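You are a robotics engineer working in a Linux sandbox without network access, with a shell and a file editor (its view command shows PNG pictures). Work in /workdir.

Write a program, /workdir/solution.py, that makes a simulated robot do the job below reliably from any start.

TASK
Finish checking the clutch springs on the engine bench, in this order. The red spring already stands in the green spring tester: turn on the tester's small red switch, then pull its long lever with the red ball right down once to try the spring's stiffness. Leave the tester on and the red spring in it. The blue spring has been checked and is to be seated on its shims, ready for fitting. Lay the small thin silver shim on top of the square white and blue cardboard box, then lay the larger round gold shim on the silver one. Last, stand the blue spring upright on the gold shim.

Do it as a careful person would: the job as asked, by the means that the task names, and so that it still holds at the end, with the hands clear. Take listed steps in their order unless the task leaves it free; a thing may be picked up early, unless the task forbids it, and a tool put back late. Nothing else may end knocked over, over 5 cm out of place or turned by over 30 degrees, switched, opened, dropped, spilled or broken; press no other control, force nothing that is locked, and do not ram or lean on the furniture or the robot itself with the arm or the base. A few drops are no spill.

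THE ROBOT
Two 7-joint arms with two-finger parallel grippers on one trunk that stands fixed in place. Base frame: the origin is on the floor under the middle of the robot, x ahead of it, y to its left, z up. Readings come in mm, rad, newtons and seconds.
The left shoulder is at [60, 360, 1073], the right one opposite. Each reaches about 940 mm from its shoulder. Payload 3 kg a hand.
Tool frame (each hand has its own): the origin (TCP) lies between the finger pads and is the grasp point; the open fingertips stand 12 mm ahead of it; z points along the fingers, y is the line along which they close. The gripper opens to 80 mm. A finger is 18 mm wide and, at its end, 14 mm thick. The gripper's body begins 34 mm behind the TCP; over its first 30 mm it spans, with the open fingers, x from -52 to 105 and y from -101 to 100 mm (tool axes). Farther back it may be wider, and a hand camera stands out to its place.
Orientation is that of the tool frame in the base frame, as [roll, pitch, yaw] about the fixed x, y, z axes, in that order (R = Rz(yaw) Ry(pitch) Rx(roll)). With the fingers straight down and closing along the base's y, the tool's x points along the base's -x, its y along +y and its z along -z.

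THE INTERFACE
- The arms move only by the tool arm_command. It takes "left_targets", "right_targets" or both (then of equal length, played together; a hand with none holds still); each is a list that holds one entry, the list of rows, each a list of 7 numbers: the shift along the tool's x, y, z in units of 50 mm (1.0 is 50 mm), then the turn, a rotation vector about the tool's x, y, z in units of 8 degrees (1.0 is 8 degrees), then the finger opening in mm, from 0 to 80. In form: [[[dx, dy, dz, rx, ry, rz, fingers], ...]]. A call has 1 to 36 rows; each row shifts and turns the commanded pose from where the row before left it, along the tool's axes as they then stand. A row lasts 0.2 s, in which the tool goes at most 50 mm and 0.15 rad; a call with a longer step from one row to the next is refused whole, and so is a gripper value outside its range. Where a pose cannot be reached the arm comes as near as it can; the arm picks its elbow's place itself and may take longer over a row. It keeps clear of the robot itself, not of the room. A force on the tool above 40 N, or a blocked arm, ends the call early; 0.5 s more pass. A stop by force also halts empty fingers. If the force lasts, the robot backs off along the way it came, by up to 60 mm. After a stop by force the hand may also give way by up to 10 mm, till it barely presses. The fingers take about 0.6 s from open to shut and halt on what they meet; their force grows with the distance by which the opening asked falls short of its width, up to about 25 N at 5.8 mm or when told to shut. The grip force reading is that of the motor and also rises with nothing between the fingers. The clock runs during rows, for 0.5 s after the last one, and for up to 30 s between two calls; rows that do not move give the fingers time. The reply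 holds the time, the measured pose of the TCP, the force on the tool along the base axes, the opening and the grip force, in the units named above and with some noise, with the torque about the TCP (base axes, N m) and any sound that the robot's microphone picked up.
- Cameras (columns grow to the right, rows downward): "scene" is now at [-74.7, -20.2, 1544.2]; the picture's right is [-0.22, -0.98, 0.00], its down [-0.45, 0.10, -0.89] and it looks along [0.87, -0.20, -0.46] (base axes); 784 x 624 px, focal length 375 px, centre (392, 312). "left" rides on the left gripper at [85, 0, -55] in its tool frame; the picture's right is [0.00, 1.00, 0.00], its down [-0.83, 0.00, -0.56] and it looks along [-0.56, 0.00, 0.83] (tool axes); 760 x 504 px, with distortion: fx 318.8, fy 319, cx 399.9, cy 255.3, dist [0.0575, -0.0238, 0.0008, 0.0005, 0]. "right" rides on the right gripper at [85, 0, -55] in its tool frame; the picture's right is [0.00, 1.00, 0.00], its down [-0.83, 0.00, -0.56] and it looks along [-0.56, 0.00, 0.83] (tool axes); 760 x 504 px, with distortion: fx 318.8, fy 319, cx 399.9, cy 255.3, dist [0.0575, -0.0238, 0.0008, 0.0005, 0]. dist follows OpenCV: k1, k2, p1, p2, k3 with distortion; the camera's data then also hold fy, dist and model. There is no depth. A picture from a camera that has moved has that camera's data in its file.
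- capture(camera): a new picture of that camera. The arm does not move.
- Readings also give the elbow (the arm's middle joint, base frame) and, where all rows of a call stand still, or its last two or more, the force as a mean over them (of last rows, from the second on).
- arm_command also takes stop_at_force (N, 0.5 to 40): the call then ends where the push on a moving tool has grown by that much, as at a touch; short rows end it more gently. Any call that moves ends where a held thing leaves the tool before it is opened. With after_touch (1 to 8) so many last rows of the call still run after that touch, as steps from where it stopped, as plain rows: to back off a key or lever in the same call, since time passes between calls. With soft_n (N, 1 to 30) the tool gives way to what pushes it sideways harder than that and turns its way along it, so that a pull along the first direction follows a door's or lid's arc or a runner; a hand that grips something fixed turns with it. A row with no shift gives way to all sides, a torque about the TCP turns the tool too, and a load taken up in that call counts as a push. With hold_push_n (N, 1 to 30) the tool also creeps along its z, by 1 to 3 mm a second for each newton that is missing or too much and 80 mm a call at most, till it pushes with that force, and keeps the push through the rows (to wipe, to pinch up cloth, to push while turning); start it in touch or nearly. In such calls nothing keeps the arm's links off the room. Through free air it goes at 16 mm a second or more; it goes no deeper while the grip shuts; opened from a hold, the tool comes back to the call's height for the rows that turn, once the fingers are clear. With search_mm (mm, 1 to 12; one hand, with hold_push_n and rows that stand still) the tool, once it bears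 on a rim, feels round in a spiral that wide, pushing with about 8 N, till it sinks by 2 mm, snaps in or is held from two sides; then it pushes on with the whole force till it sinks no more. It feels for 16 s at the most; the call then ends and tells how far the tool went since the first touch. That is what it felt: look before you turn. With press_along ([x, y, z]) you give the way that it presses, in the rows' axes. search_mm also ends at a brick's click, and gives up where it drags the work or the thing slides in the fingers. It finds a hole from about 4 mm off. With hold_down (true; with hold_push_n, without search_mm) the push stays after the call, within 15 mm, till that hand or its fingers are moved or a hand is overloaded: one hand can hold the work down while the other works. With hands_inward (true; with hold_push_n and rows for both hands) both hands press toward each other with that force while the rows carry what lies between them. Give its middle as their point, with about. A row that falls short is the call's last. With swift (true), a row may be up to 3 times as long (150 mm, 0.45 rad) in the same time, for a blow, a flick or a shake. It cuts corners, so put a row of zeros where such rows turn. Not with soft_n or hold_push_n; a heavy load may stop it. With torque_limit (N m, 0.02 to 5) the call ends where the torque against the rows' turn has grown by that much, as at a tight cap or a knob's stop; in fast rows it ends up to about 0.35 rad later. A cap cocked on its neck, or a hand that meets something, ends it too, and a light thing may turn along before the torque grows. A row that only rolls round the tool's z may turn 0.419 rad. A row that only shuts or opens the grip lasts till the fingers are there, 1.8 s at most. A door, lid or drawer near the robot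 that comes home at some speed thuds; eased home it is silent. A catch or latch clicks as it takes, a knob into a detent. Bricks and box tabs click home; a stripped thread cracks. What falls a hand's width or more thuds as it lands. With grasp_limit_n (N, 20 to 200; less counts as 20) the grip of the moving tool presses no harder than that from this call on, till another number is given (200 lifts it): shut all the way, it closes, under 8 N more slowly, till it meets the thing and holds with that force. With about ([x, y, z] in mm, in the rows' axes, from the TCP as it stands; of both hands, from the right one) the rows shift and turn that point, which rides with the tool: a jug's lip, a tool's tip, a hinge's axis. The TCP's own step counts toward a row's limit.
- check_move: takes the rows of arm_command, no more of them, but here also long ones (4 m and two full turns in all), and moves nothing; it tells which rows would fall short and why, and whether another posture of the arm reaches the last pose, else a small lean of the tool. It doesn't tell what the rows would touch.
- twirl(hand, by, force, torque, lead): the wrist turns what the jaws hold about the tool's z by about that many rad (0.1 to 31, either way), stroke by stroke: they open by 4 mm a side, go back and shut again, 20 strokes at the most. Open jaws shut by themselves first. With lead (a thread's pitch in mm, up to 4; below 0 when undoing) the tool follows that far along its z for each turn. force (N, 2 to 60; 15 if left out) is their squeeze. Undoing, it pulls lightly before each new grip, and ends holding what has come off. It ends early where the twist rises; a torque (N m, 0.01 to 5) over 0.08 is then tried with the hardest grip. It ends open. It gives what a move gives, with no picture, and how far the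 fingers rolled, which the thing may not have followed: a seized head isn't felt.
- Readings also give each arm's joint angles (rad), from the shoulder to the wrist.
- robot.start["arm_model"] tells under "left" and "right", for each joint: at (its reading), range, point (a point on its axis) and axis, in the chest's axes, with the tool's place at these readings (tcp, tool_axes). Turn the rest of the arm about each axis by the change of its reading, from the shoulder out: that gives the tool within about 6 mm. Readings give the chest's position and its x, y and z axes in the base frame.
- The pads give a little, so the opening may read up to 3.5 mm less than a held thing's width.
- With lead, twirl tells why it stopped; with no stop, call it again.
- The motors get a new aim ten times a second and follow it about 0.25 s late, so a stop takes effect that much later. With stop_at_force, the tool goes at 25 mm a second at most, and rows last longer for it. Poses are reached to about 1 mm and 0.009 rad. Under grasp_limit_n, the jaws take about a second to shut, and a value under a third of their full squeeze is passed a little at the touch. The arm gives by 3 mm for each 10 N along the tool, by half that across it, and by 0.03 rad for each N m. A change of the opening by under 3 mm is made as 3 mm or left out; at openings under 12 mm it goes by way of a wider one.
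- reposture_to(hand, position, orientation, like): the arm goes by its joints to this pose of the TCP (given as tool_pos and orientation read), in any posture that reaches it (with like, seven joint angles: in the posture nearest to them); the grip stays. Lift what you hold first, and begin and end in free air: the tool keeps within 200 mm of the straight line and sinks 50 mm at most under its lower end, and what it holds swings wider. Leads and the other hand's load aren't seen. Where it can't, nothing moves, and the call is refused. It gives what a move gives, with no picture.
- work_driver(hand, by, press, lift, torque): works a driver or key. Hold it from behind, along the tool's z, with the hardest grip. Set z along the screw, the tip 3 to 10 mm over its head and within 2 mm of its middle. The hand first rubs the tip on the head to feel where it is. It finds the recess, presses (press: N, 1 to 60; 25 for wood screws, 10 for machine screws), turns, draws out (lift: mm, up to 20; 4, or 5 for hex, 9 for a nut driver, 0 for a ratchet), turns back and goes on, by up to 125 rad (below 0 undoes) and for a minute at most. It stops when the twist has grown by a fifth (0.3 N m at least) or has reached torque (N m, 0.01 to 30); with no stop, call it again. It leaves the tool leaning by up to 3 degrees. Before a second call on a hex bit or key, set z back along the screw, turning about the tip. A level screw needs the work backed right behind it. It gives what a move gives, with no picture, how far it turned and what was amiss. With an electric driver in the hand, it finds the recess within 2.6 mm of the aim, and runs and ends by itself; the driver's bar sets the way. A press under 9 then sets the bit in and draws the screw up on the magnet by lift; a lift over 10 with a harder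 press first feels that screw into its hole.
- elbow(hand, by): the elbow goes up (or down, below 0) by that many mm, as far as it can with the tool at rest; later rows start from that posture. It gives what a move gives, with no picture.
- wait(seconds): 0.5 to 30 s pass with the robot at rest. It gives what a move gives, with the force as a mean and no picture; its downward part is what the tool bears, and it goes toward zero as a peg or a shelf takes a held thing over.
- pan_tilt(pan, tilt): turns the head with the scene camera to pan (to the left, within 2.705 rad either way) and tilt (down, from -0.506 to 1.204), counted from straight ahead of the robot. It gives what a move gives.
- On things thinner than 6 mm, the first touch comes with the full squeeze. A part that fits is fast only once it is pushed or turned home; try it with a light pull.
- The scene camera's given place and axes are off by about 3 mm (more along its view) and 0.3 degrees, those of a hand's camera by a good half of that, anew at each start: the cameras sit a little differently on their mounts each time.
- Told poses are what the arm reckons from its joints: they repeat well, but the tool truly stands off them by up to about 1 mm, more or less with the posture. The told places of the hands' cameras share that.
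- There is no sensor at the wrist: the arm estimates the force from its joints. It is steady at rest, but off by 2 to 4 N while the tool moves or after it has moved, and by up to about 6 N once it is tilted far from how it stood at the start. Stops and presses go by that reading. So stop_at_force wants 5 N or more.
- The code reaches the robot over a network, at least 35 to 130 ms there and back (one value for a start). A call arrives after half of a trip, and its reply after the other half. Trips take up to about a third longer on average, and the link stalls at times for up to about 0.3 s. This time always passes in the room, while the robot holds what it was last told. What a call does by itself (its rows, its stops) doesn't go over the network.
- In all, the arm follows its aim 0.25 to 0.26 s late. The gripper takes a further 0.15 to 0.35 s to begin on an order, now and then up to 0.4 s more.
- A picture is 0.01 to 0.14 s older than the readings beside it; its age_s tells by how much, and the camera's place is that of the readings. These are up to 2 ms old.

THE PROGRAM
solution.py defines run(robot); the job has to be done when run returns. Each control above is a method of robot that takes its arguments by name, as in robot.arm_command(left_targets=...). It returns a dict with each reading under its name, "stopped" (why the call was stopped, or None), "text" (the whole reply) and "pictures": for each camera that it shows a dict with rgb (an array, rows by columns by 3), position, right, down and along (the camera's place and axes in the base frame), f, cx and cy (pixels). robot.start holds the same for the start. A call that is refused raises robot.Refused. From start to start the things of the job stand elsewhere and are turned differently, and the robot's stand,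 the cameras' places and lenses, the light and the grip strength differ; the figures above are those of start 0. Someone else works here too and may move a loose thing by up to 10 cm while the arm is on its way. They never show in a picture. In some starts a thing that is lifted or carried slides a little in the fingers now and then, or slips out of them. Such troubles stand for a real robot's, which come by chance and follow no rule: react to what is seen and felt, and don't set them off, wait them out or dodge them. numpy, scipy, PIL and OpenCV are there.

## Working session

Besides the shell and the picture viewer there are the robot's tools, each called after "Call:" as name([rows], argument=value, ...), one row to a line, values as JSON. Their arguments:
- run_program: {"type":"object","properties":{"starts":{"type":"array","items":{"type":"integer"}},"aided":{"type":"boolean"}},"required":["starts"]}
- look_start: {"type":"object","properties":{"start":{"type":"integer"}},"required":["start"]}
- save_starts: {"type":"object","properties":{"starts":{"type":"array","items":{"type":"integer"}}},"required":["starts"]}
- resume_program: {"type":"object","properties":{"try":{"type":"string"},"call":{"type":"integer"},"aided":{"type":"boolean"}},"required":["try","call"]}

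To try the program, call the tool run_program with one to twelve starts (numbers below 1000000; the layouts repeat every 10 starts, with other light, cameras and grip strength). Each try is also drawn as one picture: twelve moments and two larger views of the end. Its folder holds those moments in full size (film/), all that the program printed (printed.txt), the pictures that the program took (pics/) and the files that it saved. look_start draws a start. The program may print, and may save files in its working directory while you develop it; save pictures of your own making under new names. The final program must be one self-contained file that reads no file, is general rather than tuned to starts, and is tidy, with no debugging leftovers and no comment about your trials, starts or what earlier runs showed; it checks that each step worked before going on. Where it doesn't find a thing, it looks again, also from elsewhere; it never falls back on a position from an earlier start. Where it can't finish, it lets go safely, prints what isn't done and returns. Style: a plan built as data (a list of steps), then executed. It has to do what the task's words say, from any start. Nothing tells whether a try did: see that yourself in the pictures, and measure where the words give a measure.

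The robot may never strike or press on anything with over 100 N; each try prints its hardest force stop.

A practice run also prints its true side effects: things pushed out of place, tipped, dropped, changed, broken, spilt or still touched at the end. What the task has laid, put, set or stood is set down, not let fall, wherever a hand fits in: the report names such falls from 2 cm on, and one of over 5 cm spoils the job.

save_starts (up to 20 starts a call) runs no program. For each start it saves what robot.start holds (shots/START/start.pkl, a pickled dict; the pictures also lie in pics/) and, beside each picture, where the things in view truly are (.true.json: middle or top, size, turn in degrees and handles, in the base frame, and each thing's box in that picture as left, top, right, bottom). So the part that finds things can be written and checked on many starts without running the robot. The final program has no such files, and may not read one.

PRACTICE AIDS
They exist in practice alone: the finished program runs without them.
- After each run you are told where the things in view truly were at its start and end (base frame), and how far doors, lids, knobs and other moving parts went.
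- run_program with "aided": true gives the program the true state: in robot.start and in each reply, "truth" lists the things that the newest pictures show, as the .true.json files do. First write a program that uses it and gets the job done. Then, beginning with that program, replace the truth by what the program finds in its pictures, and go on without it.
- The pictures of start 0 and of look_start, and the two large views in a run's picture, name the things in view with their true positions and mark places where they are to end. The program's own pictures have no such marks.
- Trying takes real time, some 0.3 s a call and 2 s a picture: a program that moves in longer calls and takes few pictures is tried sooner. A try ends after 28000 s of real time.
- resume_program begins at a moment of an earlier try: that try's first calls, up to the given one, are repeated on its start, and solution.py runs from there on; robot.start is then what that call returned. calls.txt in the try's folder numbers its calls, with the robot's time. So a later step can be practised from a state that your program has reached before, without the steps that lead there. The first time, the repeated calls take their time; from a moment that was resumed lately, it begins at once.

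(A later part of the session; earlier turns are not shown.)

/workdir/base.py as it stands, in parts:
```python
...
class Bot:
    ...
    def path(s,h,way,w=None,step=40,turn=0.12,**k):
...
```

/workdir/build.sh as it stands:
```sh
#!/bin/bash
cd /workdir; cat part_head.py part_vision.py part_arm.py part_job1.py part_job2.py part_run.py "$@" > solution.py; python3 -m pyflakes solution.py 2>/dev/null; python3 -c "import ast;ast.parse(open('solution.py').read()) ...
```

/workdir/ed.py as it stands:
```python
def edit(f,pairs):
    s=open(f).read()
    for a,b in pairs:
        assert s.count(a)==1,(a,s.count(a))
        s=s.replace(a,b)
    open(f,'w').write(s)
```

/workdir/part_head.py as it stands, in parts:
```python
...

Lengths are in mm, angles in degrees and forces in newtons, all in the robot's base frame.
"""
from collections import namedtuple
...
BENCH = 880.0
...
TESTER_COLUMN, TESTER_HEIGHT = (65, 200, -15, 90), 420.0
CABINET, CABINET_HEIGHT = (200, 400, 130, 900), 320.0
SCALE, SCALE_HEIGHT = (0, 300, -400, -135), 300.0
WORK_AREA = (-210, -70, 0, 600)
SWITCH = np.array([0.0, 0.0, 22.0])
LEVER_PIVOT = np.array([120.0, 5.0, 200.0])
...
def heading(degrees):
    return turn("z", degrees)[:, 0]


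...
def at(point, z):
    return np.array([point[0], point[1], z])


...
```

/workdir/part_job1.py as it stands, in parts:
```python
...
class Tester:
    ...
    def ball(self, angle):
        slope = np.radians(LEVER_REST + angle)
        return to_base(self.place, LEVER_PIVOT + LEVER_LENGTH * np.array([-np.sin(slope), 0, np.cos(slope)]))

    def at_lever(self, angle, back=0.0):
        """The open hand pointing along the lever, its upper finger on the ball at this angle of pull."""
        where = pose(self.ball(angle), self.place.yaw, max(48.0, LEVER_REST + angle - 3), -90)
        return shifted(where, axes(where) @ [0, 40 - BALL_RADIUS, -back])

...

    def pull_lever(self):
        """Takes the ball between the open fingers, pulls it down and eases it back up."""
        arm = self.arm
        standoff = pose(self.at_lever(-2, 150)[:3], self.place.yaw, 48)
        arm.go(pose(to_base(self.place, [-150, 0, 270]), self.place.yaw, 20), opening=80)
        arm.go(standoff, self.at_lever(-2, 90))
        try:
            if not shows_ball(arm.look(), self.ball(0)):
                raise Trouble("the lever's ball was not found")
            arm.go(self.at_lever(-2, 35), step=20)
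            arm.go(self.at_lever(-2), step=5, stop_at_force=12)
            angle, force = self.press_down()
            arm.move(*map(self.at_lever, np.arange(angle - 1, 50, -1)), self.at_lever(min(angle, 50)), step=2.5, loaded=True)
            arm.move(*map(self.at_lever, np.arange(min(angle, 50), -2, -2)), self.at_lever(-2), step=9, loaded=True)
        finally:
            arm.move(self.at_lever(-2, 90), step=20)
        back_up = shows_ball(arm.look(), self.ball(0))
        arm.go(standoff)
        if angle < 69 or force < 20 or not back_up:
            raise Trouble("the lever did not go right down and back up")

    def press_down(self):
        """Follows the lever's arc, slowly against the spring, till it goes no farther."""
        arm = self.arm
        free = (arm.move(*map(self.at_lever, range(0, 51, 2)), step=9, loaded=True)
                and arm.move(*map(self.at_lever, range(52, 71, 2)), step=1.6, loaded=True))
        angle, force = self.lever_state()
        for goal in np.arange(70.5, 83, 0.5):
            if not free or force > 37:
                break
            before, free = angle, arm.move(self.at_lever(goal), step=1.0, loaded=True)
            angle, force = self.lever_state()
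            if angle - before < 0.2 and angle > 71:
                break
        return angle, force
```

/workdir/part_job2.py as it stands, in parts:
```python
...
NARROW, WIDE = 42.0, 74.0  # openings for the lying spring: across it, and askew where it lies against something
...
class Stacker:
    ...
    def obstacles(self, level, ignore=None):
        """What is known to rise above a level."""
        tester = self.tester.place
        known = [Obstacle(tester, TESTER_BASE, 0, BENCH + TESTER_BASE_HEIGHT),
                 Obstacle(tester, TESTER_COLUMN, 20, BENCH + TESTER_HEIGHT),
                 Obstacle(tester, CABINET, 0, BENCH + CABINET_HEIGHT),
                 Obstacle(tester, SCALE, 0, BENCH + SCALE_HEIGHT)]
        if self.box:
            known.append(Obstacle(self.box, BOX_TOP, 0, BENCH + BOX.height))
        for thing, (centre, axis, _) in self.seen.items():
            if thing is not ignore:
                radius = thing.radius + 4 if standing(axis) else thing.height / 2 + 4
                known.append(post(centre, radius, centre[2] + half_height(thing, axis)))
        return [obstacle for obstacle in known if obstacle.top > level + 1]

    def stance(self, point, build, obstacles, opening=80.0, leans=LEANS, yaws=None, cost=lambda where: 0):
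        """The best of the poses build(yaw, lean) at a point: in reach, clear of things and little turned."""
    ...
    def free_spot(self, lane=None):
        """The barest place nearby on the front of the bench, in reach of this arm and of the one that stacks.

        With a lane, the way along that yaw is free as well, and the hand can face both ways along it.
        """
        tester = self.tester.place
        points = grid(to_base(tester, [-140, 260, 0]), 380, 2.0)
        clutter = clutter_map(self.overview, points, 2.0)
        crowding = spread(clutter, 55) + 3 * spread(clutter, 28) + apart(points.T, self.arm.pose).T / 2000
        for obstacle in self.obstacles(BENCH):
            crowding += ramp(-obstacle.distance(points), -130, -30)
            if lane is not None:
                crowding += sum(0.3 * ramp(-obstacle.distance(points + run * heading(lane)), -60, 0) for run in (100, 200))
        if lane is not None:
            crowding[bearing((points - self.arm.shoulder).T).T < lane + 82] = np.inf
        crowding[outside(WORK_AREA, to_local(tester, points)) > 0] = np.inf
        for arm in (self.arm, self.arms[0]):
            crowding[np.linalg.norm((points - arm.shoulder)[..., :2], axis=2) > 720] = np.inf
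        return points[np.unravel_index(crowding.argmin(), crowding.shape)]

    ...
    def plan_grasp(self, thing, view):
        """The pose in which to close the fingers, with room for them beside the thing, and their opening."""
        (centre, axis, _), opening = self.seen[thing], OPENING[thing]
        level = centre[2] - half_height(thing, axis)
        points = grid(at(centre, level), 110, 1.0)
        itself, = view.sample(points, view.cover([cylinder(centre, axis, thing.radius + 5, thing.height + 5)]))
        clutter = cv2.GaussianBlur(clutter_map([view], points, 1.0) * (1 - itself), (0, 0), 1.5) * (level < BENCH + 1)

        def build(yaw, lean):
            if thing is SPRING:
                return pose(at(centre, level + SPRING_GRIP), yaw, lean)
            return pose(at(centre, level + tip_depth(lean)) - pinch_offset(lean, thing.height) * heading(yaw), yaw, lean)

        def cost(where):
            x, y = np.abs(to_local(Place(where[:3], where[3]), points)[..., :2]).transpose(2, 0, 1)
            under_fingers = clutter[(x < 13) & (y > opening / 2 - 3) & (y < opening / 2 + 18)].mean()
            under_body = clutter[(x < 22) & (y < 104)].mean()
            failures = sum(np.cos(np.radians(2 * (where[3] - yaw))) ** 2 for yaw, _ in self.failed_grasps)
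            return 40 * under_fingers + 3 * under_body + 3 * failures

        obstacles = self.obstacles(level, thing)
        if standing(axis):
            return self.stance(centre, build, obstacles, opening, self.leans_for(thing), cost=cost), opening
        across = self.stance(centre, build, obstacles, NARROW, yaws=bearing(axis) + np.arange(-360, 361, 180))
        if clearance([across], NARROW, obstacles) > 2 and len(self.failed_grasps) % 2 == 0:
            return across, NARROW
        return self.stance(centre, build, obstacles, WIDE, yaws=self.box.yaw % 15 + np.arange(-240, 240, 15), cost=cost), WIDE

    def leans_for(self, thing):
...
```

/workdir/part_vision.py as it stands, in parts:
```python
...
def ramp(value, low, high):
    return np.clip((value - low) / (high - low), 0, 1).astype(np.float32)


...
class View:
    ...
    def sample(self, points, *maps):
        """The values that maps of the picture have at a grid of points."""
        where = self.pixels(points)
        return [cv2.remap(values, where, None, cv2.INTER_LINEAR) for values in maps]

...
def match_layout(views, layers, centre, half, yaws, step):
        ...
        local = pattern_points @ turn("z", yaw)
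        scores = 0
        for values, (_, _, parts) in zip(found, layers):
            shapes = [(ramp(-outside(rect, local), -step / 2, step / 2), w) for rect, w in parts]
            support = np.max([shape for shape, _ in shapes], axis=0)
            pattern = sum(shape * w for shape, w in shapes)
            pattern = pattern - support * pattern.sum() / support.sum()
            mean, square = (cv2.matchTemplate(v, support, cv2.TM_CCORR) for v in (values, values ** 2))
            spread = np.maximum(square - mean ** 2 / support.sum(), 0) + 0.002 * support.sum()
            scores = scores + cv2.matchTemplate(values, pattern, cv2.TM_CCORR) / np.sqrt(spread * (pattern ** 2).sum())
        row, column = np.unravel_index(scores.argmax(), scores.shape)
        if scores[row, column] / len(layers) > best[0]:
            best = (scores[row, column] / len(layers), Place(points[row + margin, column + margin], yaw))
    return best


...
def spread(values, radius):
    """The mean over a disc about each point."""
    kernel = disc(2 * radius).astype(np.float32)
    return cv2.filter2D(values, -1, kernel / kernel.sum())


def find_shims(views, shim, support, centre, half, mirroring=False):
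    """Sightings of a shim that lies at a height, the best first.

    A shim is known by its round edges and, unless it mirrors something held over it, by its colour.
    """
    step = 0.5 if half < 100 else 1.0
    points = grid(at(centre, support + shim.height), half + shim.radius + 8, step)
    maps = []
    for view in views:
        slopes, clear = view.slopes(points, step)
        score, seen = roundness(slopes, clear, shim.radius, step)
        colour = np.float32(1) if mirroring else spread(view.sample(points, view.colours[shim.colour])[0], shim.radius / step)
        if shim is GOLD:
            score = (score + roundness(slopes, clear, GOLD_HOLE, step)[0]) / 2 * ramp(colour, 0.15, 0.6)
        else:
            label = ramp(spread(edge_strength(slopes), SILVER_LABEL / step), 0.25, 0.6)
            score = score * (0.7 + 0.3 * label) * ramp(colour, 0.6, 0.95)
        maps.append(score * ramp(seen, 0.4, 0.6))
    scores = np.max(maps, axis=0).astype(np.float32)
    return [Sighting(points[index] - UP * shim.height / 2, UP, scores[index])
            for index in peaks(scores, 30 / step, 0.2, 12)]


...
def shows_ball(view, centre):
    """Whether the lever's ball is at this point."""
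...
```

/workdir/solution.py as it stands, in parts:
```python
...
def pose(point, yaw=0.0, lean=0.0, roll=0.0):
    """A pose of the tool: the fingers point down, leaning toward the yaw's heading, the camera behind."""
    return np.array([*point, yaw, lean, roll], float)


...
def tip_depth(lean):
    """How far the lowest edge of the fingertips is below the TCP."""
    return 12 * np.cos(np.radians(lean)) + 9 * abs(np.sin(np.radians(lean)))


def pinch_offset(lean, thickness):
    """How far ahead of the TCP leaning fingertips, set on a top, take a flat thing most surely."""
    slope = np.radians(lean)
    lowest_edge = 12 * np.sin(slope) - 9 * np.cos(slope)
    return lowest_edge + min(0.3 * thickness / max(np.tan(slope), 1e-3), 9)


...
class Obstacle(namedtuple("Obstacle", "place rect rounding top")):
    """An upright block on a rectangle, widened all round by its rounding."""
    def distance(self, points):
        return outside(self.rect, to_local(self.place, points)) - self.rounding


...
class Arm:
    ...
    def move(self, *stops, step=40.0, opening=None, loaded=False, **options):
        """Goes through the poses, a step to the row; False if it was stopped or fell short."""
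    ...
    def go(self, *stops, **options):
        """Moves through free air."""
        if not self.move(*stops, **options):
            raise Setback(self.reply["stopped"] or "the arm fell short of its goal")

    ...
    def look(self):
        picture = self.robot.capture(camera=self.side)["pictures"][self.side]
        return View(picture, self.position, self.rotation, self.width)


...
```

```bash
cd /workdir && cat > /tmp/e.py <<'E'
import sys; sys.path.insert(0,'/workdir')
from ed import edit
edit('part_job1.py',[
('''    def pull_lever(self):
''','''    def ball_is_up(self):
        """Whether the ball is seen at its rest, from near by or else from farther back."""
        for back in (90, 130):
            self.arm.go(self.at_lever(-2, back))
            if shows_ball(self.arm.look(), self.ball(0)):
                return True
        return False

    def pull_lever(self):
'''),
('''        arm.go(standoff, self.at_lever(-2, 90))
        try:
            if not shows_ball(arm.look(), self.ball(0)):
''','''        arm.go(standoff)
        try:
            if not self.ball_is_up():
'''),
('''            arm.move(*map(self.at_lever, np.arange(angle - 1, 50, -1)), self.at_lever(min(angle, 50)), step=2.5, loaded=True)
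            arm.move(*map(self.at_lever, np.arange(min(angle, 50), -2, -2)), self.at_lever(-2), step=9, loaded=True)
''','''            self.swing([*np.arange(angle - 1, 50, -1), min(angle, 50)], step=2.5)
            self.swing([*np.arange(min(angle, 50), -2, -2), -2], step=9)
'''),
("back_up = shows_ball(arm.look(), self.ball(0))","back_up = self.ball_is_up()"),
('''    def press_down(self):
        """Follows the lever's arc, slowly against the spring, till it goes no farther."""
        arm = self.arm
        free = (arm.move(*map(self.at_lever, range(0, 51, 2)), step=9, loaded=True)
                and arm.move(*map(self.at_lever, range(52, 71, 2)), step=1.6, loaded=True))
''','''    def swing(self, angles, step):
        return self.arm.move(*map(self.at_lever, angles), step=step, loaded=True)

    def press_down(self):
        """Follows the lever's arc, slowly against the spring, till it goes no farther."""
        free = self.swing(range(0, 51, 2), step=9) and self.swing(range(52, 71, 2), step=1.6)
'''),
("before, free = angle, arm.move(self.at_lever(goal), step=1.0, loaded=True)","before, free = angle, self.swing([goal], step=1.0)"),
])
edit('part_job2.py',[
('''                crowding += sum(0.3 * ramp(-obstacle.distance(points + run * heading(lane)), -60, 0) for run in (100, 200))
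''','''                for run in (100, 200):
                    crowding += 0.3 * ramp(-obstacle.distance(points + run * heading(lane)), -60, 0)
'''),
('''            return pose(at(centre, level + tip_depth(lean)) - pinch_offset(lean, thing.height) * heading(yaw), yaw, lean)
''','''            back = pinch_offset(lean, thing.height)
            return pose(at(centre, level + tip_depth(lean)) - back * heading(yaw), yaw, lean)
'''),
('''        return self.stance(centre, build, obstacles, WIDE, yaws=self.box.yaw % 15 + np.arange(-240, 240, 15), cost=cost), WIDE
''','''        yaws = self.box.yaw % 15 + np.arange(-240, 240, 15)
        return self.stance(centre, build, obstacles, WIDE, yaws=yaws, cost=cost), WIDE
'''),
])
edit('part_vision.py',[
('''        colour = np.float32(1) if mirroring else spread(view.sample(points, view.colours[shim.colour])[0], shim.radius / step)
''','''        colour, = view.sample(points, view.colours[shim.colour])
        colour = np.ones_like(colour) if mirroring else spread(colour, shim.radius / step)
'''),
('''            spread = np.maximum(square - mean ** 2 / support.sum(), 0) + 0.002 * support.sum()
            scores = scores + cv2.matchTemplate(values, pattern, cv2.TM_CCORR) / np.sqrt(spread * (pattern ** 2).sum())
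''','''            variation = np.maximum(square - mean ** 2 / support.sum(), 0) + 0.002 * support.sum()
            match = cv2.matchTemplate(values, pattern, cv2.TM_CCORR)
            scores = scores + match / np.sqrt(variation * (pattern ** 2).sum())
'''),
])
edit('part_head.py',[
('''Lengths are in mm, angles in degrees and forces in newtons, all in the robot's base frame.
''','''The right arm works the tester and the left arm builds the stack; both find their way by the hand cameras.
Lengths are in mm, angles in degrees and forces in newtons, all in the robot's base frame.
'''),
('''WORK_AREA = (-210, -70, 0, 600)
''','''WORK_AREA = (-210, -70, 0, 600)  # the front of the bench, where things may be set aside
'''),
('''SCALE, SCALE_HEIGHT = (0, 300, -400, -135), 300.0
''','''MACHINE, MACHINE_HEIGHT = (0, 300, -400, -135), 300.0  # to the right of the tester
'''),
('''CABINET, CABINET_HEIGHT = (200, 400, 130, 900), 320.0
''','''CABINET, CABINET_HEIGHT = (200, 400, 130, 900), 320.0  # at the back of the bench
'''),
])
edit('part_job2.py',[("Obstacle(tester, SCALE, 0, BENCH + SCALE_HEIGHT)","Obstacle(tester, MACHINE, 0, BENCH + MACHINE_HEIGHT)")])
E
python3 /tmp/e.py && ./build.sh && awk 'length>120{print FILENAME": "FNR": "$0}' solution.py; grep -n -B3 "^# -----" solution.py | head -40; python3 - <<'E'
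import ast,re
s=open('/workdir/solution.py').read(); t=ast.parse(s)
names=set()
for n in ast.walk(t):
    if isinstance(n,(ast.FunctionDef,ast.ClassDef)): names.add(n.name)
    if isinstance(n,ast.Name) and isinstance(n.ctx,ast.Store): names.add(n.id)
print([n for n in names if len(re.findall(r'\b'+n+r'\b',s))<2])
E
./build.sh dbg.py
```

```text
solution.py: 1273:         """Brings the held thing to its seat and returns the seat; if that is not there, the layer below is done anew."""
12-from scipy.optimize import minimize
13-from scipy.spatial.transform import Rotation
14-
15:# ------------------------------------------------------------------ sizes of the things
--
111-    return np.dstack([x, y, np.zeros_like(x)]) + centre
112-
113-
114:# ------------------------------------------------------------------ seeing
--
484-    return np.where(weight > 0.5, total / weight, 0.2).astype(np.float32)
485-
486-
487:# ------------------------------------------------------------------ moving
--
670-        return View(picture, self.position, self.rotation, self.width)
671-
672-
673:# ------------------------------------------------------------------ the tester
--
791-        return angle, force
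792-
793-
794:# ------------------------------------------------------------------ the stack
--
1336-                arm.park()
1337-
1338-
1339:# ------------------------------------------------------------------ the job
['sees']
```

Call:
run_program(starts=[60,61,62,63,65,66,69,84,87,78])

```text
start 60: the program ran to its end; ended at 236 s after 131 calls; force stops 0; side effects: none; picture: runs/040_start60/film.png
truly, at the start (base frame, mm): spring tester switch middle [718.0, -220.0, 902.0], turned to 0.0 degrees (shut 0.0, open 90.0); spring tester lever middle [822.0, -215.0, 1183.0], turned to -0.0 degrees (shut 0.0, open 80.0); 2.00 mm valve shim middle [636.0, 173.0, 881.0], turned -163.0 degrees; clutch kit box middle [691.0, -5.0, 905.0], turned 118.0 degrees; ride height shim middle [533.0, -55.0, 883.0], turned 40.0 degrees; clutch spring middle [513.0, -182.0, 892.0], turned -101.0 degrees
truly, at the end (base frame, mm): spring tester switch middle [718.0, -220.0, 902.0], turned to 90.0 degrees (shut 0.0, open 90.0); spring tester lever middle [822.0, -215.0, 1183.0], turned to -0.0 degrees (shut 0.0, open 80.0); clutch kit box middle [691.0, -5.0, 905.0], turned 118.0 degrees; ride height shim middle [692.0, -8.0, 935.0], turned -9.0 degrees; clutch spring middle [690.0, -7.0, 950.0], turned -120.0 degrees; cylinder head middle [583.0, -520.0, 925.0], turned 98.0 degrees; job card pad middle [550.0, 436.0, 884.0], turned -94.0 degrees
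truly, parts that move: spring tester switch turns from 0 (shut) to 90 (open) degrees: 0 at the start, 0 to 90 on the way, 90 at the end; spring tester lever turns from 0 (shut) to 80 (open) degrees: -0 at the start, -0 to 73 on the way, -0 at the end; upper coils slides from 0 (shut) to 14 (open) mm: -0 at the start, -0 to 14 on the way, -0 at the end; spring tester ram slides from 0 (shut) to 55 (open) mm: -0 at the start, -0 to 50.2 on the way, -0 at the end; keys drawer slides from 0 (shut) to 377 (open) mm: 0 at the start, 0 to 0 on the way, 0 at the end; spanners drawer slides from 0 (shut) to 377 (open) mm: 0 at the start, 0 to 0 on the way, 0 at the end; 2.55 drawer slides from 0 (shut) to 115 (open) mm: -0 at the start, -0 to -0 on the way, -0 at the end; 2.25 drawer slides from 0 (shut) to 115 (open) mm: -0 at the start, -0 to -0 on the way, -0 at the end
Trying again: the fingers did not close squarely on the blue spring
The job is done.

start 61: the program ran to its end; ended at 245 s after 132 calls; force stops 0; side effects: none; picture: runs/040_start61/film.png
truly, at the start (base frame, mm): spring tester switch middle [718.0, -170.0, 902.0], turned to 0.0 degrees (shut 0.0, open 90.0); spring tester lever middle [822.0, -165.0, 1183.0], turned to -0.0 degrees (shut 0.0, open 80.0); 2.00 mm valve shim middle [660.0, -137.0, 881.0], turned -149.0 degrees; clutch kit box middle [685.0, 92.0, 905.0], turned -132.0 degrees; ride height shim middle [482.0, 155.0, 883.0], turned -77.0 degrees; clutch spring middle [475.0, -101.0, 892.0], turned -7.0 degrees
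truly, at the end (base frame, mm): spring tester switch middle [718.0, -170.0, 902.0], turned to 90.0 degrees (shut 0.0, open 90.0); spring tester lever middle [822.0, -165.0, 1183.0], turned to -0.0 degrees (shut 0.0, open 80.0); clutch kit box middle [685.0, 92.0, 905.0], turned -132.0 degrees; ride height shim middle [687.0, 93.0, 935.0], turned -127.0 degrees; clutch spring middle [688.0, 93.0, 950.0], turned -24.0 degrees; cylinder head middle [583.0, -470.0, 925.0], turned 98.0 degrees; job card pad middle [526.0, 520.0, 884.0], turned -94.0 degrees
truly, parts that move: spring tester switch turns from 0 (shut) to 90 (open) degrees: 0 at the start, 0 to 90 on the way, 90 at the end; spring tester lever turns from 0 (shut) to 80 (open) degrees: -0 at the start, -0 to 73.1 on the way, -0 at the end; upper coils slides from 0 (shut) to 14 (open) mm: -0 at the start, -0 to 14 on the way, -0 at the end; spring tester ram slides from 0 (shut) to 55 (open) mm: -0 at the start, -0 to 50.2 on the way, -0 at the end; keys drawer slides from 0 (shut) to 377 (open) mm: 0 at the start, 0 to 0 on the way, 0 at the end; spanners drawer slides from 0 (shut) to 377 (open) mm: 0 at the start, 0 to 0 on the way, 0 at the end; 2.55 drawer slides from 0 (shut) to 115 (open) mm: -0 at the start, -0 to -0 on the way, -0 at the end; 2.25 drawer slides from 0 (shut) to 115 (open) mm: -0 at the start, -0 to -0 on the way, -0 at the end
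Trying again: the fingers did not close squarely on the gold shim
The job is done.

start 62: the program ran to its end; ended at 222 s after 123 calls; force stops 0; side effects: none; picture: runs/040_start62/film.png
truly, at the start (base frame, mm): spring tester switch middle [768.0, -170.0, 902.0], turned to 0.0 degrees (shut 0.0, open 90.0); spring tester lever middle [872.0, -165.0, 1183.0], turned to -0.0 degrees (shut 0.0, open 80.0); 2.00 mm valve shim middle [642.0, 123.0, 881.0], turned 145.0 degrees; clutch kit box middle [786.0, 119.0, 905.0], turned -158.0 degrees; ride height shim middle [680.0, 421.0, 883.0], turned 107.0 degrees; clutch spring middle [530.0, -69.0, 892.0], turned -10.0 degrees
truly, at the end (base frame, mm): spring tester switch middle [768.0, -170.0, 902.0], turned to 90.0 degrees (shut 0.0, open 90.0); spring tester lever middle [872.0, -165.0, 1183.0], turned to -0.0 degrees (shut 0.0, open 80.0); clutch kit box middle [786.0, 119.0, 905.0], turned -158.0 degrees; ride height shim middle [790.0, 115.0, 935.0], turned 82.0 degrees; clutch spring middle [793.0, 114.0, 950.0], turned -19.0 degrees; cylinder head middle [633.0, -470.0, 925.0], turned 98.0 degrees; job card pad middle [600.0, 560.0, 884.0], turned -94.0 degrees
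truly, parts that move: spring tester switch turns from 0 (shut) to 90 (open) degrees: 0 at the start, 0 to 90 on the way, 90 at the end; spring tester lever turns from 0 (shut) to 80 (open) degrees: -0 at the start, -0 to 73.1 on the way, -0 at the end; upper coils slides from 0 (shut) to 14 (open) mm: -0 at the start, -0 to 14 on the way, -0 at the end; spring tester ram slides from 0 (shut) to 55 (open) mm: -0 at the start, -0 to 50.2 on the way, -0 at the end; keys drawer slides from 0 (shut) to 377 (open) mm: 0 at the start, 0 to 0 on the way, 0 at the end; spanners drawer slides from 0 (shut) to 377 (open) mm: 0 at the start, 0 to 0 on the way, 0 at the end; 2.55 drawer slides from 0 (shut) to 115 (open) mm: -0 at the start, -0 to -0 on the way, -0 at the end; 2.25 drawer slides from 0 (shut) to 115 (open) mm: -0 at the start, -0 to -0 on the way, -0 at the end
The job is done.

start 63: the program ran to its end; ended at 246 s after 132 calls; force stops 0; side effects: none; picture: runs/040_start63/film.png
truly, at the start (base frame, mm): spring tester switch middle [718.0, -170.0, 902.0], turned to 0.0 degrees (shut 0.0, open 90.0); spring tester lever middle [822.0, -165.0, 1183.0], turned to -0.0 degrees (shut 0.0, open 80.0); 2.00 mm valve shim middle [605.0, 195.0, 881.0], turned 164.0 degrees; clutch kit box middle [752.0, 109.0, 905.0], turned 20.0 degrees; ride height shim middle [646.0, 377.0, 883.0], turned 118.0 degrees; clutch spring middle [587.0, -89.0, 892.0], turned 43.0 degrees
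truly, at the end (base frame, mm): spring tester switch middle [718.0, -170.0, 902.0], turned to 90.0 degrees (shut 0.0, open 90.0); spring tester lever middle [822.0, -165.0, 1183.0], turned to -0.0 degrees (shut 0.0, open 80.0); clutch kit box middle [752.0, 109.0, 905.0], turned 20.0 degrees; ride height shim middle [750.0, 106.0, 935.0], turned 143.0 degrees; clutch spring middle [750.0, 107.0, 950.0], turned 69.0 degrees; cylinder head middle [583.0, -470.0, 925.0], turned 98.0 degrees; job card pad middle [550.0, 576.0, 884.0], turned -94.0 degrees
truly, parts that move: spring tester switch turns from 0 (shut) to 90 (open) degrees: 0 at the start, 0 to 90 on the way, 90 at the end; spring tester lever turns from 0 (shut) to 80 (open) degrees: -0 at the start, -0 to 73 on the way, -0 at the end; upper coils slides from 0 (shut) to 14 (open) mm: -0 at the start, -0 to 14 on the way, -0 at the end; spring tester ram slides from 0 (shut) to 55 (open) mm: -0 at the start, -0 to 50.2 on the way, -0 at the end; keys drawer slides from 0 (shut) to 377 (open) mm: 0 at the start, 0 to 0 on the way, 0 at the end; spanners drawer slides from 0 (shut) to 377 (open) mm: 0 at the start, 0 to 0 on the way, 0 at the end; 2.55 drawer slides from 0 (shut) to 115 (open) mm: -0 at the start, -0 to -0 on the way, -0 at the end; 2.25 drawer slides from 0 (shut) to 115 (open) mm: -0 at the start, -0 to -0 on the way, -0 at the end
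Trying again: the fingers did not close squarely on the gold shim
The job is done.

start 65: the program ran to its end; ended at 239 s after 129 calls; force stops 0; side effects: none; picture: runs/040_start65/film.png
truly, at the start (base frame, mm): spring tester switch middle [718.0, -120.0, 902.0], turned to 0.0 degrees (shut 0.0, open 90.0); spring tester lever middle [822.0, -115.0, 1183.0], turned to -0.0 degrees (shut 0.0, open 80.0); 2.00 mm valve shim middle [598.0, 126.0, 881.0], turned 13.0 degrees; clutch kit box middle [792.0, 260.0, 905.0], turned -82.0 degrees; ride height shim middle [640.0, 467.0, 883.0], turned -171.0 degrees; clutch spring middle [509.0, 53.0, 892.0], turned -9.0 degrees
truly, at the end (base frame, mm): spring tester switch middle [718.0, -120.0, 902.0], turned to 90.0 degrees (shut 0.0, open 90.0); spring tester lever middle [822.0, -115.0, 1183.0], turned to -0.0 degrees (shut 0.0, open 80.0); clutch kit box middle [792.0, 260.0, 905.0], turned -82.0 degrees; ride height shim middle [791.0, 260.0, 935.0], turned 126.0 degrees; clutch spring middle [791.0, 260.0, 950.0], turned -7.0 degrees; cylinder head middle [583.0, -420.0, 925.0], turned 98.0 degrees
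truly, parts that move: spring tester switch turns from 0 (shut) to 90 (open) degrees: 0 at the start, 0 to 90 on the way, 90 at the end; spring tester lever turns from 0 (shut) to 80 (open) degrees: -0 at the start, -0 to 73 on the way, -0 at the end; upper coils slides from 0 (shut) to 14 (open) mm: -0 at the start, -0 to 14 on the way, -0 at the end; spring tester ram slides from 0 (shut) to 55 (open) mm: -0 at the start, -0 to 50.2 on the way, -0 at the end; keys drawer slides from 0 (shut) to 377 (open) mm: 0 at the start, 0 to 0 on the way, 0 at the end; spanners drawer slides from 0 (shut) to 377 (open) mm: 0 at the start, 0 to 0 on the way, 0 at the end; 2.55 drawer slides from 0 (shut) to 115 (open) mm: -0 at the start, -0 to -0 on the way, -0 at the end; 2.25 drawer slides from 0 (shut) to 115 (open) mm: -0 at the start, -0 to -0 on the way, -0 at the end
Trying again: the fingers did not close squarely on the blue spring
The job is done.

start 66: the program ran to its end; ended at 237 s after 128 calls; force stops 0; side effects: none; picture: runs/040_start66/film.png
truly, at the start (base frame, mm): spring tester switch middle [768.0, -120.0, 902.0], turned to 0.0 degrees (shut 0.0, open 90.0); spring tester lever middle [872.0, -115.0, 1183.0], turned to -0.0 degrees (shut 0.0, open 80.0); 2.00 mm valve shim middle [540.0, 45.0, 881.0], turned 93.0 degrees; clutch kit box middle [730.0, 227.0, 905.0], turned 25.0 degrees; ride height shim middle [589.0, 257.0, 883.0], turned -118.0 degrees; clutch spring middle [598.0, -11.0, 892.0], turned -168.0 degrees
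truly, at the end (base frame, mm): spring tester switch middle [768.0, -120.0, 902.0], turned to 78.5 degrees (shut 0.0, open 90.0); spring tester lever middle [872.0, -115.0, 1183.0], turned to -0.0 degrees (shut 0.0, open 80.0); clutch kit box middle [730.0, 227.0, 905.0], turned 25.0 degrees; ride height shim middle [727.0, 231.0, 935.0], turned -118.0 degrees; clutch spring middle [730.0, 231.0, 950.0], turned 169.0 degrees; cylinder head middle [633.0, -420.0, 925.0], turned 98.0 degrees; job card pad middle [600.0, 526.0, 884.0], turned -94.0 degrees
truly, parts that move: spring tester switch turns from 0 (shut) to 90 (open) degrees: 0 at the start, 0 to 78.5 on the way, 78.5 at the end; spring tester lever turns from 0 (shut) to 80 (open) degrees: -0 at the start, -0 to 73 on the way, -0 at the end; upper coils slides from 0 (shut) to 14 (open) mm: -0 at the start, -0 to 14 on the way, -0 at the end; spring tester ram slides from 0 (shut) to 55 (open) mm: -0 at the start, -0 to 50.2 on the way, -0 at the end; keys drawer slides from 0 (shut) to 377 (open) mm: 0 at the start, 0 to 0 on the way, 0 at the end; spanners drawer slides from 0 (shut) to 377 (open) mm: 0 at the start, 0 to 0 on the way, 0 at the end; 2.55 drawer slides from 0 (shut) to 115 (open) mm: -0 at the start, -0 to -0 on the way, -0 at the end; 2.25 drawer slides from 0 (shut) to 115 (open) mm: -0 at the start, -0 to -0 on the way, -0 at the end
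Trying again: the fingers did not close squarely on the blue spring
The job is done.

start 69: the program ran to its end; ended at 253 s after 139 calls; force stops 1, the hardest at 40 N; side effects: none; picture: runs/040_start69/film.png
truly, at the start (base frame, mm): spring tester switch middle [718.0, -120.0, 902.0], turned to 0.0 degrees (shut 0.0, open 90.0); spring tester lever middle [822.0, -115.0, 1183.0], turned to -0.0 degrees (shut 0.0, open 80.0); 2.00 mm valve shim middle [519.0, 94.0, 881.0], turned 21.0 degrees; clutch kit box middle [752.0, 304.0, 905.0], turned -132.0 degrees; ride height shim middle [622.0, 76.0, 883.0], turned 24.0 degrees; clutch spring middle [645.0, -43.0, 892.0], turned 32.0 degrees
truly, at the end (base frame, mm): spring tester switch middle [718.0, -120.0, 902.0], turned to 90.0 degrees (shut 0.0, open 90.0); spring tester lever middle [822.0, -115.0, 1183.0], turned to -0.0 degrees (shut 0.0, open 80.0); clutch kit box middle [752.0, 304.0, 905.0], turned -132.0 degrees; ride height shim middle [757.0, 306.0, 935.0], turned 47.0 degrees; clutch spring middle [760.0, 304.0, 950.0], turned 65.0 degrees; cylinder head middle [583.0, -419.0, 925.0], turned 98.0 degrees; job card pad middle [550.0, 601.0, 884.0], turned -94.0 degrees
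truly, parts that move: spring tester switch turns from 0 (shut) to 90 (open) degrees: 0 at the start, 0 to 90 on the way, 90 at the end; spring tester lever turns from 0 (shut) to 80 (open) degrees: -0 at the start, -0 to 73 on the way, -0 at the end; upper coils slides from 0 (shut) to 14 (open) mm: -0 at the start, -0 to 14 on the way, -0 at the end; spring tester ram slides from 0 (shut) to 55 (open) mm: -0 at the start, -0 to 50.2 on the way, -0 at the end; keys drawer slides from 0 (shut) to 377 (open) mm: 0 at the start, 0 to 0 on the way, 0 at the end; spanners drawer slides from 0 (shut) to 377 (open) mm: 0 at the start, 0 to 0 on the way, 0 at the end; 2.55 drawer slides from 0 (shut) to 115 (open) mm: -0 at the start, -0 to -0 on the way, -0 at the end; 2.25 drawer slides from 0 (shut) to 115 (open) mm: -0 at the start, -0 to -0 on the way, -0 at the end
Trying again: the fingers did not close squarely on the blue spring
Trying again: the fingers did not close squarely on the blue spring
The job is done.

start 84: the program ran to its end; ended at 254 s after 137 calls; force stops 0; side effects: none; picture: runs/040_start84/film.png
truly, at the start (base frame, mm): spring tester switch middle [718.0, -170.0, 902.0], turned to 0.0 degrees (shut 0.0, open 90.0); spring tester lever middle [822.0, -165.0, 1183.0], turned to -0.0 degrees (shut 0.0, open 80.0); 2.00 mm valve shim middle [613.0, 188.0, 881.0], turned 22.0 degrees; clutch kit box middle [795.0, 71.0, 905.0], turned 104.0 degrees; ride height shim middle [484.0, 99.0, 883.0], turned 21.0 degrees; clutch spring middle [685.0, -94.0, 892.0], turned 55.0 degrees
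truly, at the end (base frame, mm): spring tester switch middle [718.0, -170.0, 902.0], turned to 90.0 degrees (shut 0.0, open 90.0); spring tester lever middle [822.0, -165.0, 1183.0], turned to -0.0 degrees (shut 0.0, open 80.0); clutch kit box middle [795.0, 71.0, 905.0], turned 104.0 degrees; ride height shim middle [792.0, 69.0, 935.0], turned 15.0 degrees; clutch spring middle [791.0, 69.0, 950.0], turned 69.0 degrees; cylinder head middle [583.0, -470.0, 925.0], turned 98.0 degrees; job card pad middle [550.0, 479.0, 884.0], turned -94.0 degrees
truly, parts that move: spring tester switch turns from 0 (shut) to 90 (open) degrees: 0 at the start, 0 to 90 on the way, 90 at the end; spring tester lever turns from 0 (shut) to 80 (open) degrees: -0 at the start, -0 to 73.1 on the way, -0 at the end; upper coils slides from 0 (shut) to 14 (open) mm: -0 at the start, -0 to 14 on the way, -0 at the end; spring tester ram slides from 0 (shut) to 55 (open) mm: -0 at the start, -0 to 50.2 on the way, -0 at the end; keys drawer slides from 0 (shut) to 377 (open) mm: 0 at the start, 0 to 0 on the way, 0 at the end; spanners drawer slides from 0 (shut) to 377 (open) mm: 0 at the start, 0 to 0 on the way, 0 at the end; 2.55 drawer slides from 0 (shut) to 115 (open) mm: -0 at the start, -0 to -0 on the way, -0 at the end; 2.25 drawer slides from 0 (shut) to 115 (open) mm: -0 at the start, -0 to -0 on the way, -0 at the end
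Trying again: the fingers did not close squarely on the blue spring
Trying again: the fingers did not close squarely on the blue spring
The job is done.

start 87: the program ran to its end; ended at 221 s after 121 calls; force stops 0; side effects: none; picture: runs/040_start87/film.png
truly, at the start (base frame, mm): spring tester switch middle [768.0, -170.0, 902.0], turned to 0.0 degrees (shut 0.0, open 90.0); spring tester lever middle [872.0, -165.0, 1183.0], turned to -0.0 degrees (shut 0.0, open 80.0); 2.00 mm valve shim middle [692.0, 130.0, 881.0], turned -15.0 degrees; clutch kit box middle [850.0, 256.0, 905.0], turned 97.0 degrees; ride height shim middle [718.0, 194.0, 883.0], turned 10.0 degrees; clutch spring middle [620.0, -95.0, 892.0], turned -139.0 degrees
truly, at the end (base frame, mm): spring tester switch middle [768.0, -170.0, 902.0], turned to 90.0 degrees (shut 0.0, open 90.0); spring tester lever middle [872.0, -165.0, 1183.0], turned to -0.0 degrees (shut 0.0, open 80.0); clutch kit box middle [850.0, 256.0, 905.0], turned 97.0 degrees; ride height shim middle [840.0, 262.0, 935.0], turned 0.0 degrees; clutch spring middle [838.0, 263.0, 950.0], turned -97.0 degrees; cylinder head middle [633.0, -470.0, 925.0], turned 98.0 degrees
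truly, parts that move: spring tester switch turns from 0 (shut) to 90 (open) degrees: 0 at the start, 0 to 90 on the way, 90 at the end; spring tester lever turns from 0 (shut) to 80 (open) degrees: -0 at the start, -0 to 73.1 on the way, -0 at the end; upper coils slides from 0 (shut) to 14 (open) mm: -0 at the start, -0 to 14 on the way, -0 at the end; spring tester ram slides from 0 (shut) to 55 (open) mm: -0 at the start, -0 to 50.2 on the way, -0 at the end; keys drawer slides from 0 (shut) to 377 (open) mm: 0 at the start, 0 to 0 on the way, 0 at the end; spanners drawer slides from 0 (shut) to 377 (open) mm: 0 at the start, 0 to 0 on the way, 0 at the end; 2.55 drawer slides from 0 (shut) to 115 (open) mm: -0 at the start, -0 to -0 on the way, -0 at the end; 2.25 drawer slides from 0 (shut) to 115 (open) mm: -0 at the start, -0 to -0 on the way, -0 at the end
The job is done.

start 78: the program ran to its end; ended at 218 s after 120 calls; force stops 0; side effects: none; picture: runs/040_start78/film.png
truly, at the start (base frame, mm): spring tester switch middle [718.0, -220.0, 902.0], turned to 0.0 degrees (shut 0.0, open 90.0); spring tester lever middle [822.0, -215.0, 1183.0], turned to -0.0 degrees (shut 0.0, open 80.0); 2.00 mm valve shim middle [588.0, 105.0, 881.0], turned -72.0 degrees; clutch kit box middle [781.0, 56.0, 905.0], turned 24.0 degrees; ride height shim middle [658.0, 229.0, 883.0], turned 92.0 degrees; clutch spring middle [654.0, -162.0, 892.0], turned 131.0 degrees
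truly, at the end (base frame, mm): spring tester switch middle [718.0, -220.0, 902.0], turned to 90.0 degrees (shut 0.0, open 90.0); spring tester lever middle [822.0, -215.0, 1183.0], turned to -0.0 degrees (shut 0.0, open 80.0); clutch kit box middle [781.0, 56.0, 905.0], turned 24.0 degrees; ride height shim middle [778.0, 55.0, 935.0], turned 81.0 degrees; clutch spring middle [776.0, 56.0, 950.0], turned 157.0 degrees; job card pad middle [506.0, 470.0, 884.0], turned -94.0 degrees; cylinder head middle [583.0, -520.0, 925.0], turned 98.0 degrees
truly, parts that move: spring tester switch turns from 0 (shut) to 90 (open) degrees: 0 at the start, 0 to 90 on the way, 90 at the end; spring tester lever turns from 0 (shut) to 80 (open) degrees: -0 at the start, -0 to 73.1 on the way, -0 at the end; upper coils slides from 0 (shut) to 14 (open) mm: -0 at the start, -0 to 14 on the way, -0 at the end; spring tester ram slides from 0 (shut) to 55 (open) mm: -0 at the start, -0 to 50.2 on the way, -0 at the end; keys drawer slides from 0 (shut) to 377 (open) mm: 0 at the start, 0 to 0 on the way, 0 at the end; spanners drawer slides from 0 (shut) to 377 (open) mm: 0 at the start, 0 to 0 on the way, 0 at the end; 2.55 drawer slides from 0 (shut) to 115 (open) mm: -0 at the start, -0 to -0 on the way, -0 at the end; 2.25 drawer slides from 0 (shut) to 115 (open) mm: -0 at the start, -0 to -0 on the way, -0 at the end
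The job is done.
```

```bash
cd /workdir && ls && cat part_job1.py && grep "^R\|^STOP" runs/040_start66/trace.txt | head -60
```

```text
base.py
build.sh
camu.py
crop.py
data.py
dbg.py
ed.py
ex1.py
ex2.py
ex3.py
ex4.py
ex5.py
ex6.py
exp1.py
exp2.py
exp3.py
exp4.py
exp5.py
exp6.py
lg.py
mont.py
motion0.py
old_job2_a.py
old_job2_b.py
part_arm.py
part_head.py
part_job1.py
part_job2.py
part_run.py
part_vision.py
pics
runs
shots
solution.py
start0
summ.py
t_a.py
t_box.py
t_fs.py
t_g.py
t_h.py
t_in.py
t_k.py
t_ph.py
t_shim.py
t_sil.py
t_slide.py
t_spr.py
t_sv.py
t_sw.py
t_v.py
tail1.py
tail2.py
tail3.py
tail4.py
tail5.py
tail6.py
tail7.py
tail8.py
tail_common.py
test_tail1.py
tr.sh
tv.py
v


# ------------------------------------------------------------------ the tester

class Tester:
    """Finds the spring tester and works its switch and lever with one arm."""

    def __init__(self, arm):
        self.arm, self.place = arm, None

    def find(self):
        for x, y, lean in ((500, -200, 8), (500, 30, 8), (500, -430, 8), (560, -200, 25), (380, -200, 0)):
            self.arm.move(pose([x, y, 1170], 0, lean))
            view = self.arm.look()
            place = find_layout([view], TESTER_LAYOUT, [x + 200, y], 320, range(-40, 41, 5), 0.5)
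            if place and self.measure(Place(place.origin, square_up(view, place))):
                return
        raise Trouble("the spring tester was not found")

    def measure(self, rough):
        """Locates the switch from three sides; the error of the camera's mount turns with the hand and drops out."""
        rows, origins, yaws = [], [], []
        for twist in (35, -35, 0):
            yaw = rough.yaw + twist
            self.arm.go(pose(rough.origin + 95 * UP - 40 * heading(yaw), yaw), opening=30)
            view = self.arm.look()
            origin, _, overlap = fit_switch(view, rough)
            if overlap < 0.6:
                self.arm.go(raised(self.arm.pose, BENCH + 200))
                return False
            rows.append(np.hstack([np.eye(2), turn("z", yaw)[:2, :2]]))
            origins.append(origin[:2])
            yaws.append(square_up(view, rough))
        solution = np.linalg.lstsq(np.vstack(rows), np.concatenate(origins), rcond=None)[0]
        self.place = Place(at(solution, BENCH), np.median(yaws))
        return True

    def at_switch(self, right, tip_height):
        """The hand upright, shifted to the right of the switch's axis, its fingertips above that axis."""
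        return pose(to_base(self.place, SWITCH + [-19, -right, tip_height + 12]), self.place.yaw)

    def switch_on(self):
        """The switch is too low to be turned by the wrist, so each finger turns it half of the way."""
        arm = self.arm
        for aside in (0, 2.5, -2.5, 0):
            arm.move(self.at_switch(aside - 1.5, 30), opening=30)
            arm.move(self.at_switch(aside - 1.5, -1), step=5, stop_at_force=8)
            arm.move(self.at_switch(aside - 11, -13), self.at_switch(aside - 13, -13), step=1.5, stop_at_force=10)
            arm.move(shifted(arm.pose, -8 * heading(self.place.yaw + 90)), self.at_switch(aside, 7.5), step=5)
            arm.move(self.at_switch(aside + 25, 7.5), step=1.0, stop_at_force=7)
            arm.move(self.at_switch(aside + 12, 10), self.at_switch(aside + 12, 40), step=8)
            if self.is_on():
                return
        raise Trouble("the tester did not come on")

    def is_on(self):
        """Whether the switch points to ON and the display shows figures."""
        self.arm.go(pose(to_base(self.place, [-45, 25, 110]), self.place.yaw))
        view = self.arm.look()
        _, angle, overlap = fit_switch(view, self.place)
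        return overlap > 0.6 and abs((angle - 45 + 90) % 180 - 90) < 15 and shows_figures(view, self.place)

    def ball(self, angle):
        slope = np.radians(LEVER_REST + angle)
        return to_base(self.place, LEVER_PIVOT + LEVER_LENGTH * np.array([-np.sin(slope), 0, np.cos(slope)]))

    def at_lever(self, angle, back=0.0):
        """The open hand pointing along the lever, its upper finger on the ball at this angle of pull."""
        where = pose(self.ball(angle), self.place.yaw, max(48.0, LEVER_REST + angle - 3), -90)
        return shifted(where, axes(where) @ [0, 40 - BALL_RADIUS, -back])

    def lever_state(self):
        """The angle to which the hand has come, and the force with which the lever pushes back."""
        pull = self.arm.rotation[:, 1]
        x, _, z = to_local(self.place, self.arm.position - (40 - BALL_RADIUS) * pull) - LEVER_PIVOT
        return np.degrees(np.arctan2(-x, z)) - LEVER_REST, -self.arm.force @ pull

    def ball_is_up(self):
        """Whether the ball is seen at its rest, from near by or else from farther back."""
        for back in (90, 130):
            self.arm.go(self.at_lever(-2, back))
            if shows_ball(self.arm.look(), self.ball(0)):
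                return True
        return False

    def pull_lever(self):
        """Takes the ball between the open fingers, pulls it down and eases it back up."""
        arm = self.arm
        standoff = pose(self.at_lever(-2, 150)[:3], self.place.yaw, 48)
        arm.go(pose(to_base(self.place, [-150, 0, 270]), self.place.yaw, 20), opening=80)
        arm.go(standoff)
        try:
            if not self.ball_is_up():
                raise Trouble("the lever's ball was not found")
            arm.go(self.at_lever(-2, 35), step=20)
            arm.go(self.at_lever(-2), step=5, stop_at_force=12)
            angle, force = self.press_down()
            self.swing([*np.arange(angle - 1, 50, -1), min(angle, 50)], step=2.5)
            self.swing([*np.arange(min(angle, 50), -2, -2), -2], step=9)
        finally:
            arm.move(self.at_lever(-2, 90), step=20)
        back_up = self.ball_is_up()
        arm.go(standoff)
        if angle < 69 or force < 20 or not back_up:
            raise Trouble("the lever did not go right down and back up")

    def swing(self, angles, step):
        return self.arm.move(*map(self.at_lever, angles), step=step, loaded=True)

    def press_down(self):
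        """Follows the lever's arc, slowly against the spring, till it goes no farther."""
        free = self.swing(range(0, 51, 2), step=9) and self.swing(range(52, 71, 2), step=1.6)
        angle, force = self.lever_state()
        for goal in np.arange(70.5, 83, 0.5):
            if not free or force > 37:
                break
            before, free = angle, self.swing([goal], step=1.0)
            angle, force = self.lever_state()
            if angle - before < 0.2 and angle > 71:
                break
        return angle, force
R [ 760.3 -116.1  913. ] [-0.2  0.3 -1.7] 
R [ 760.7 -109.1  904.1] [ 0.8 -3.1  0.9] stopped in row 12 (right hand)
R [ 759.  -133.3  922.6] [ 0.6 -1.2  0.6] stopped in row 21 (right hand)
R [ 833.6 -111.9 1278.6] [-1.8  0.3 -0.1] 
```

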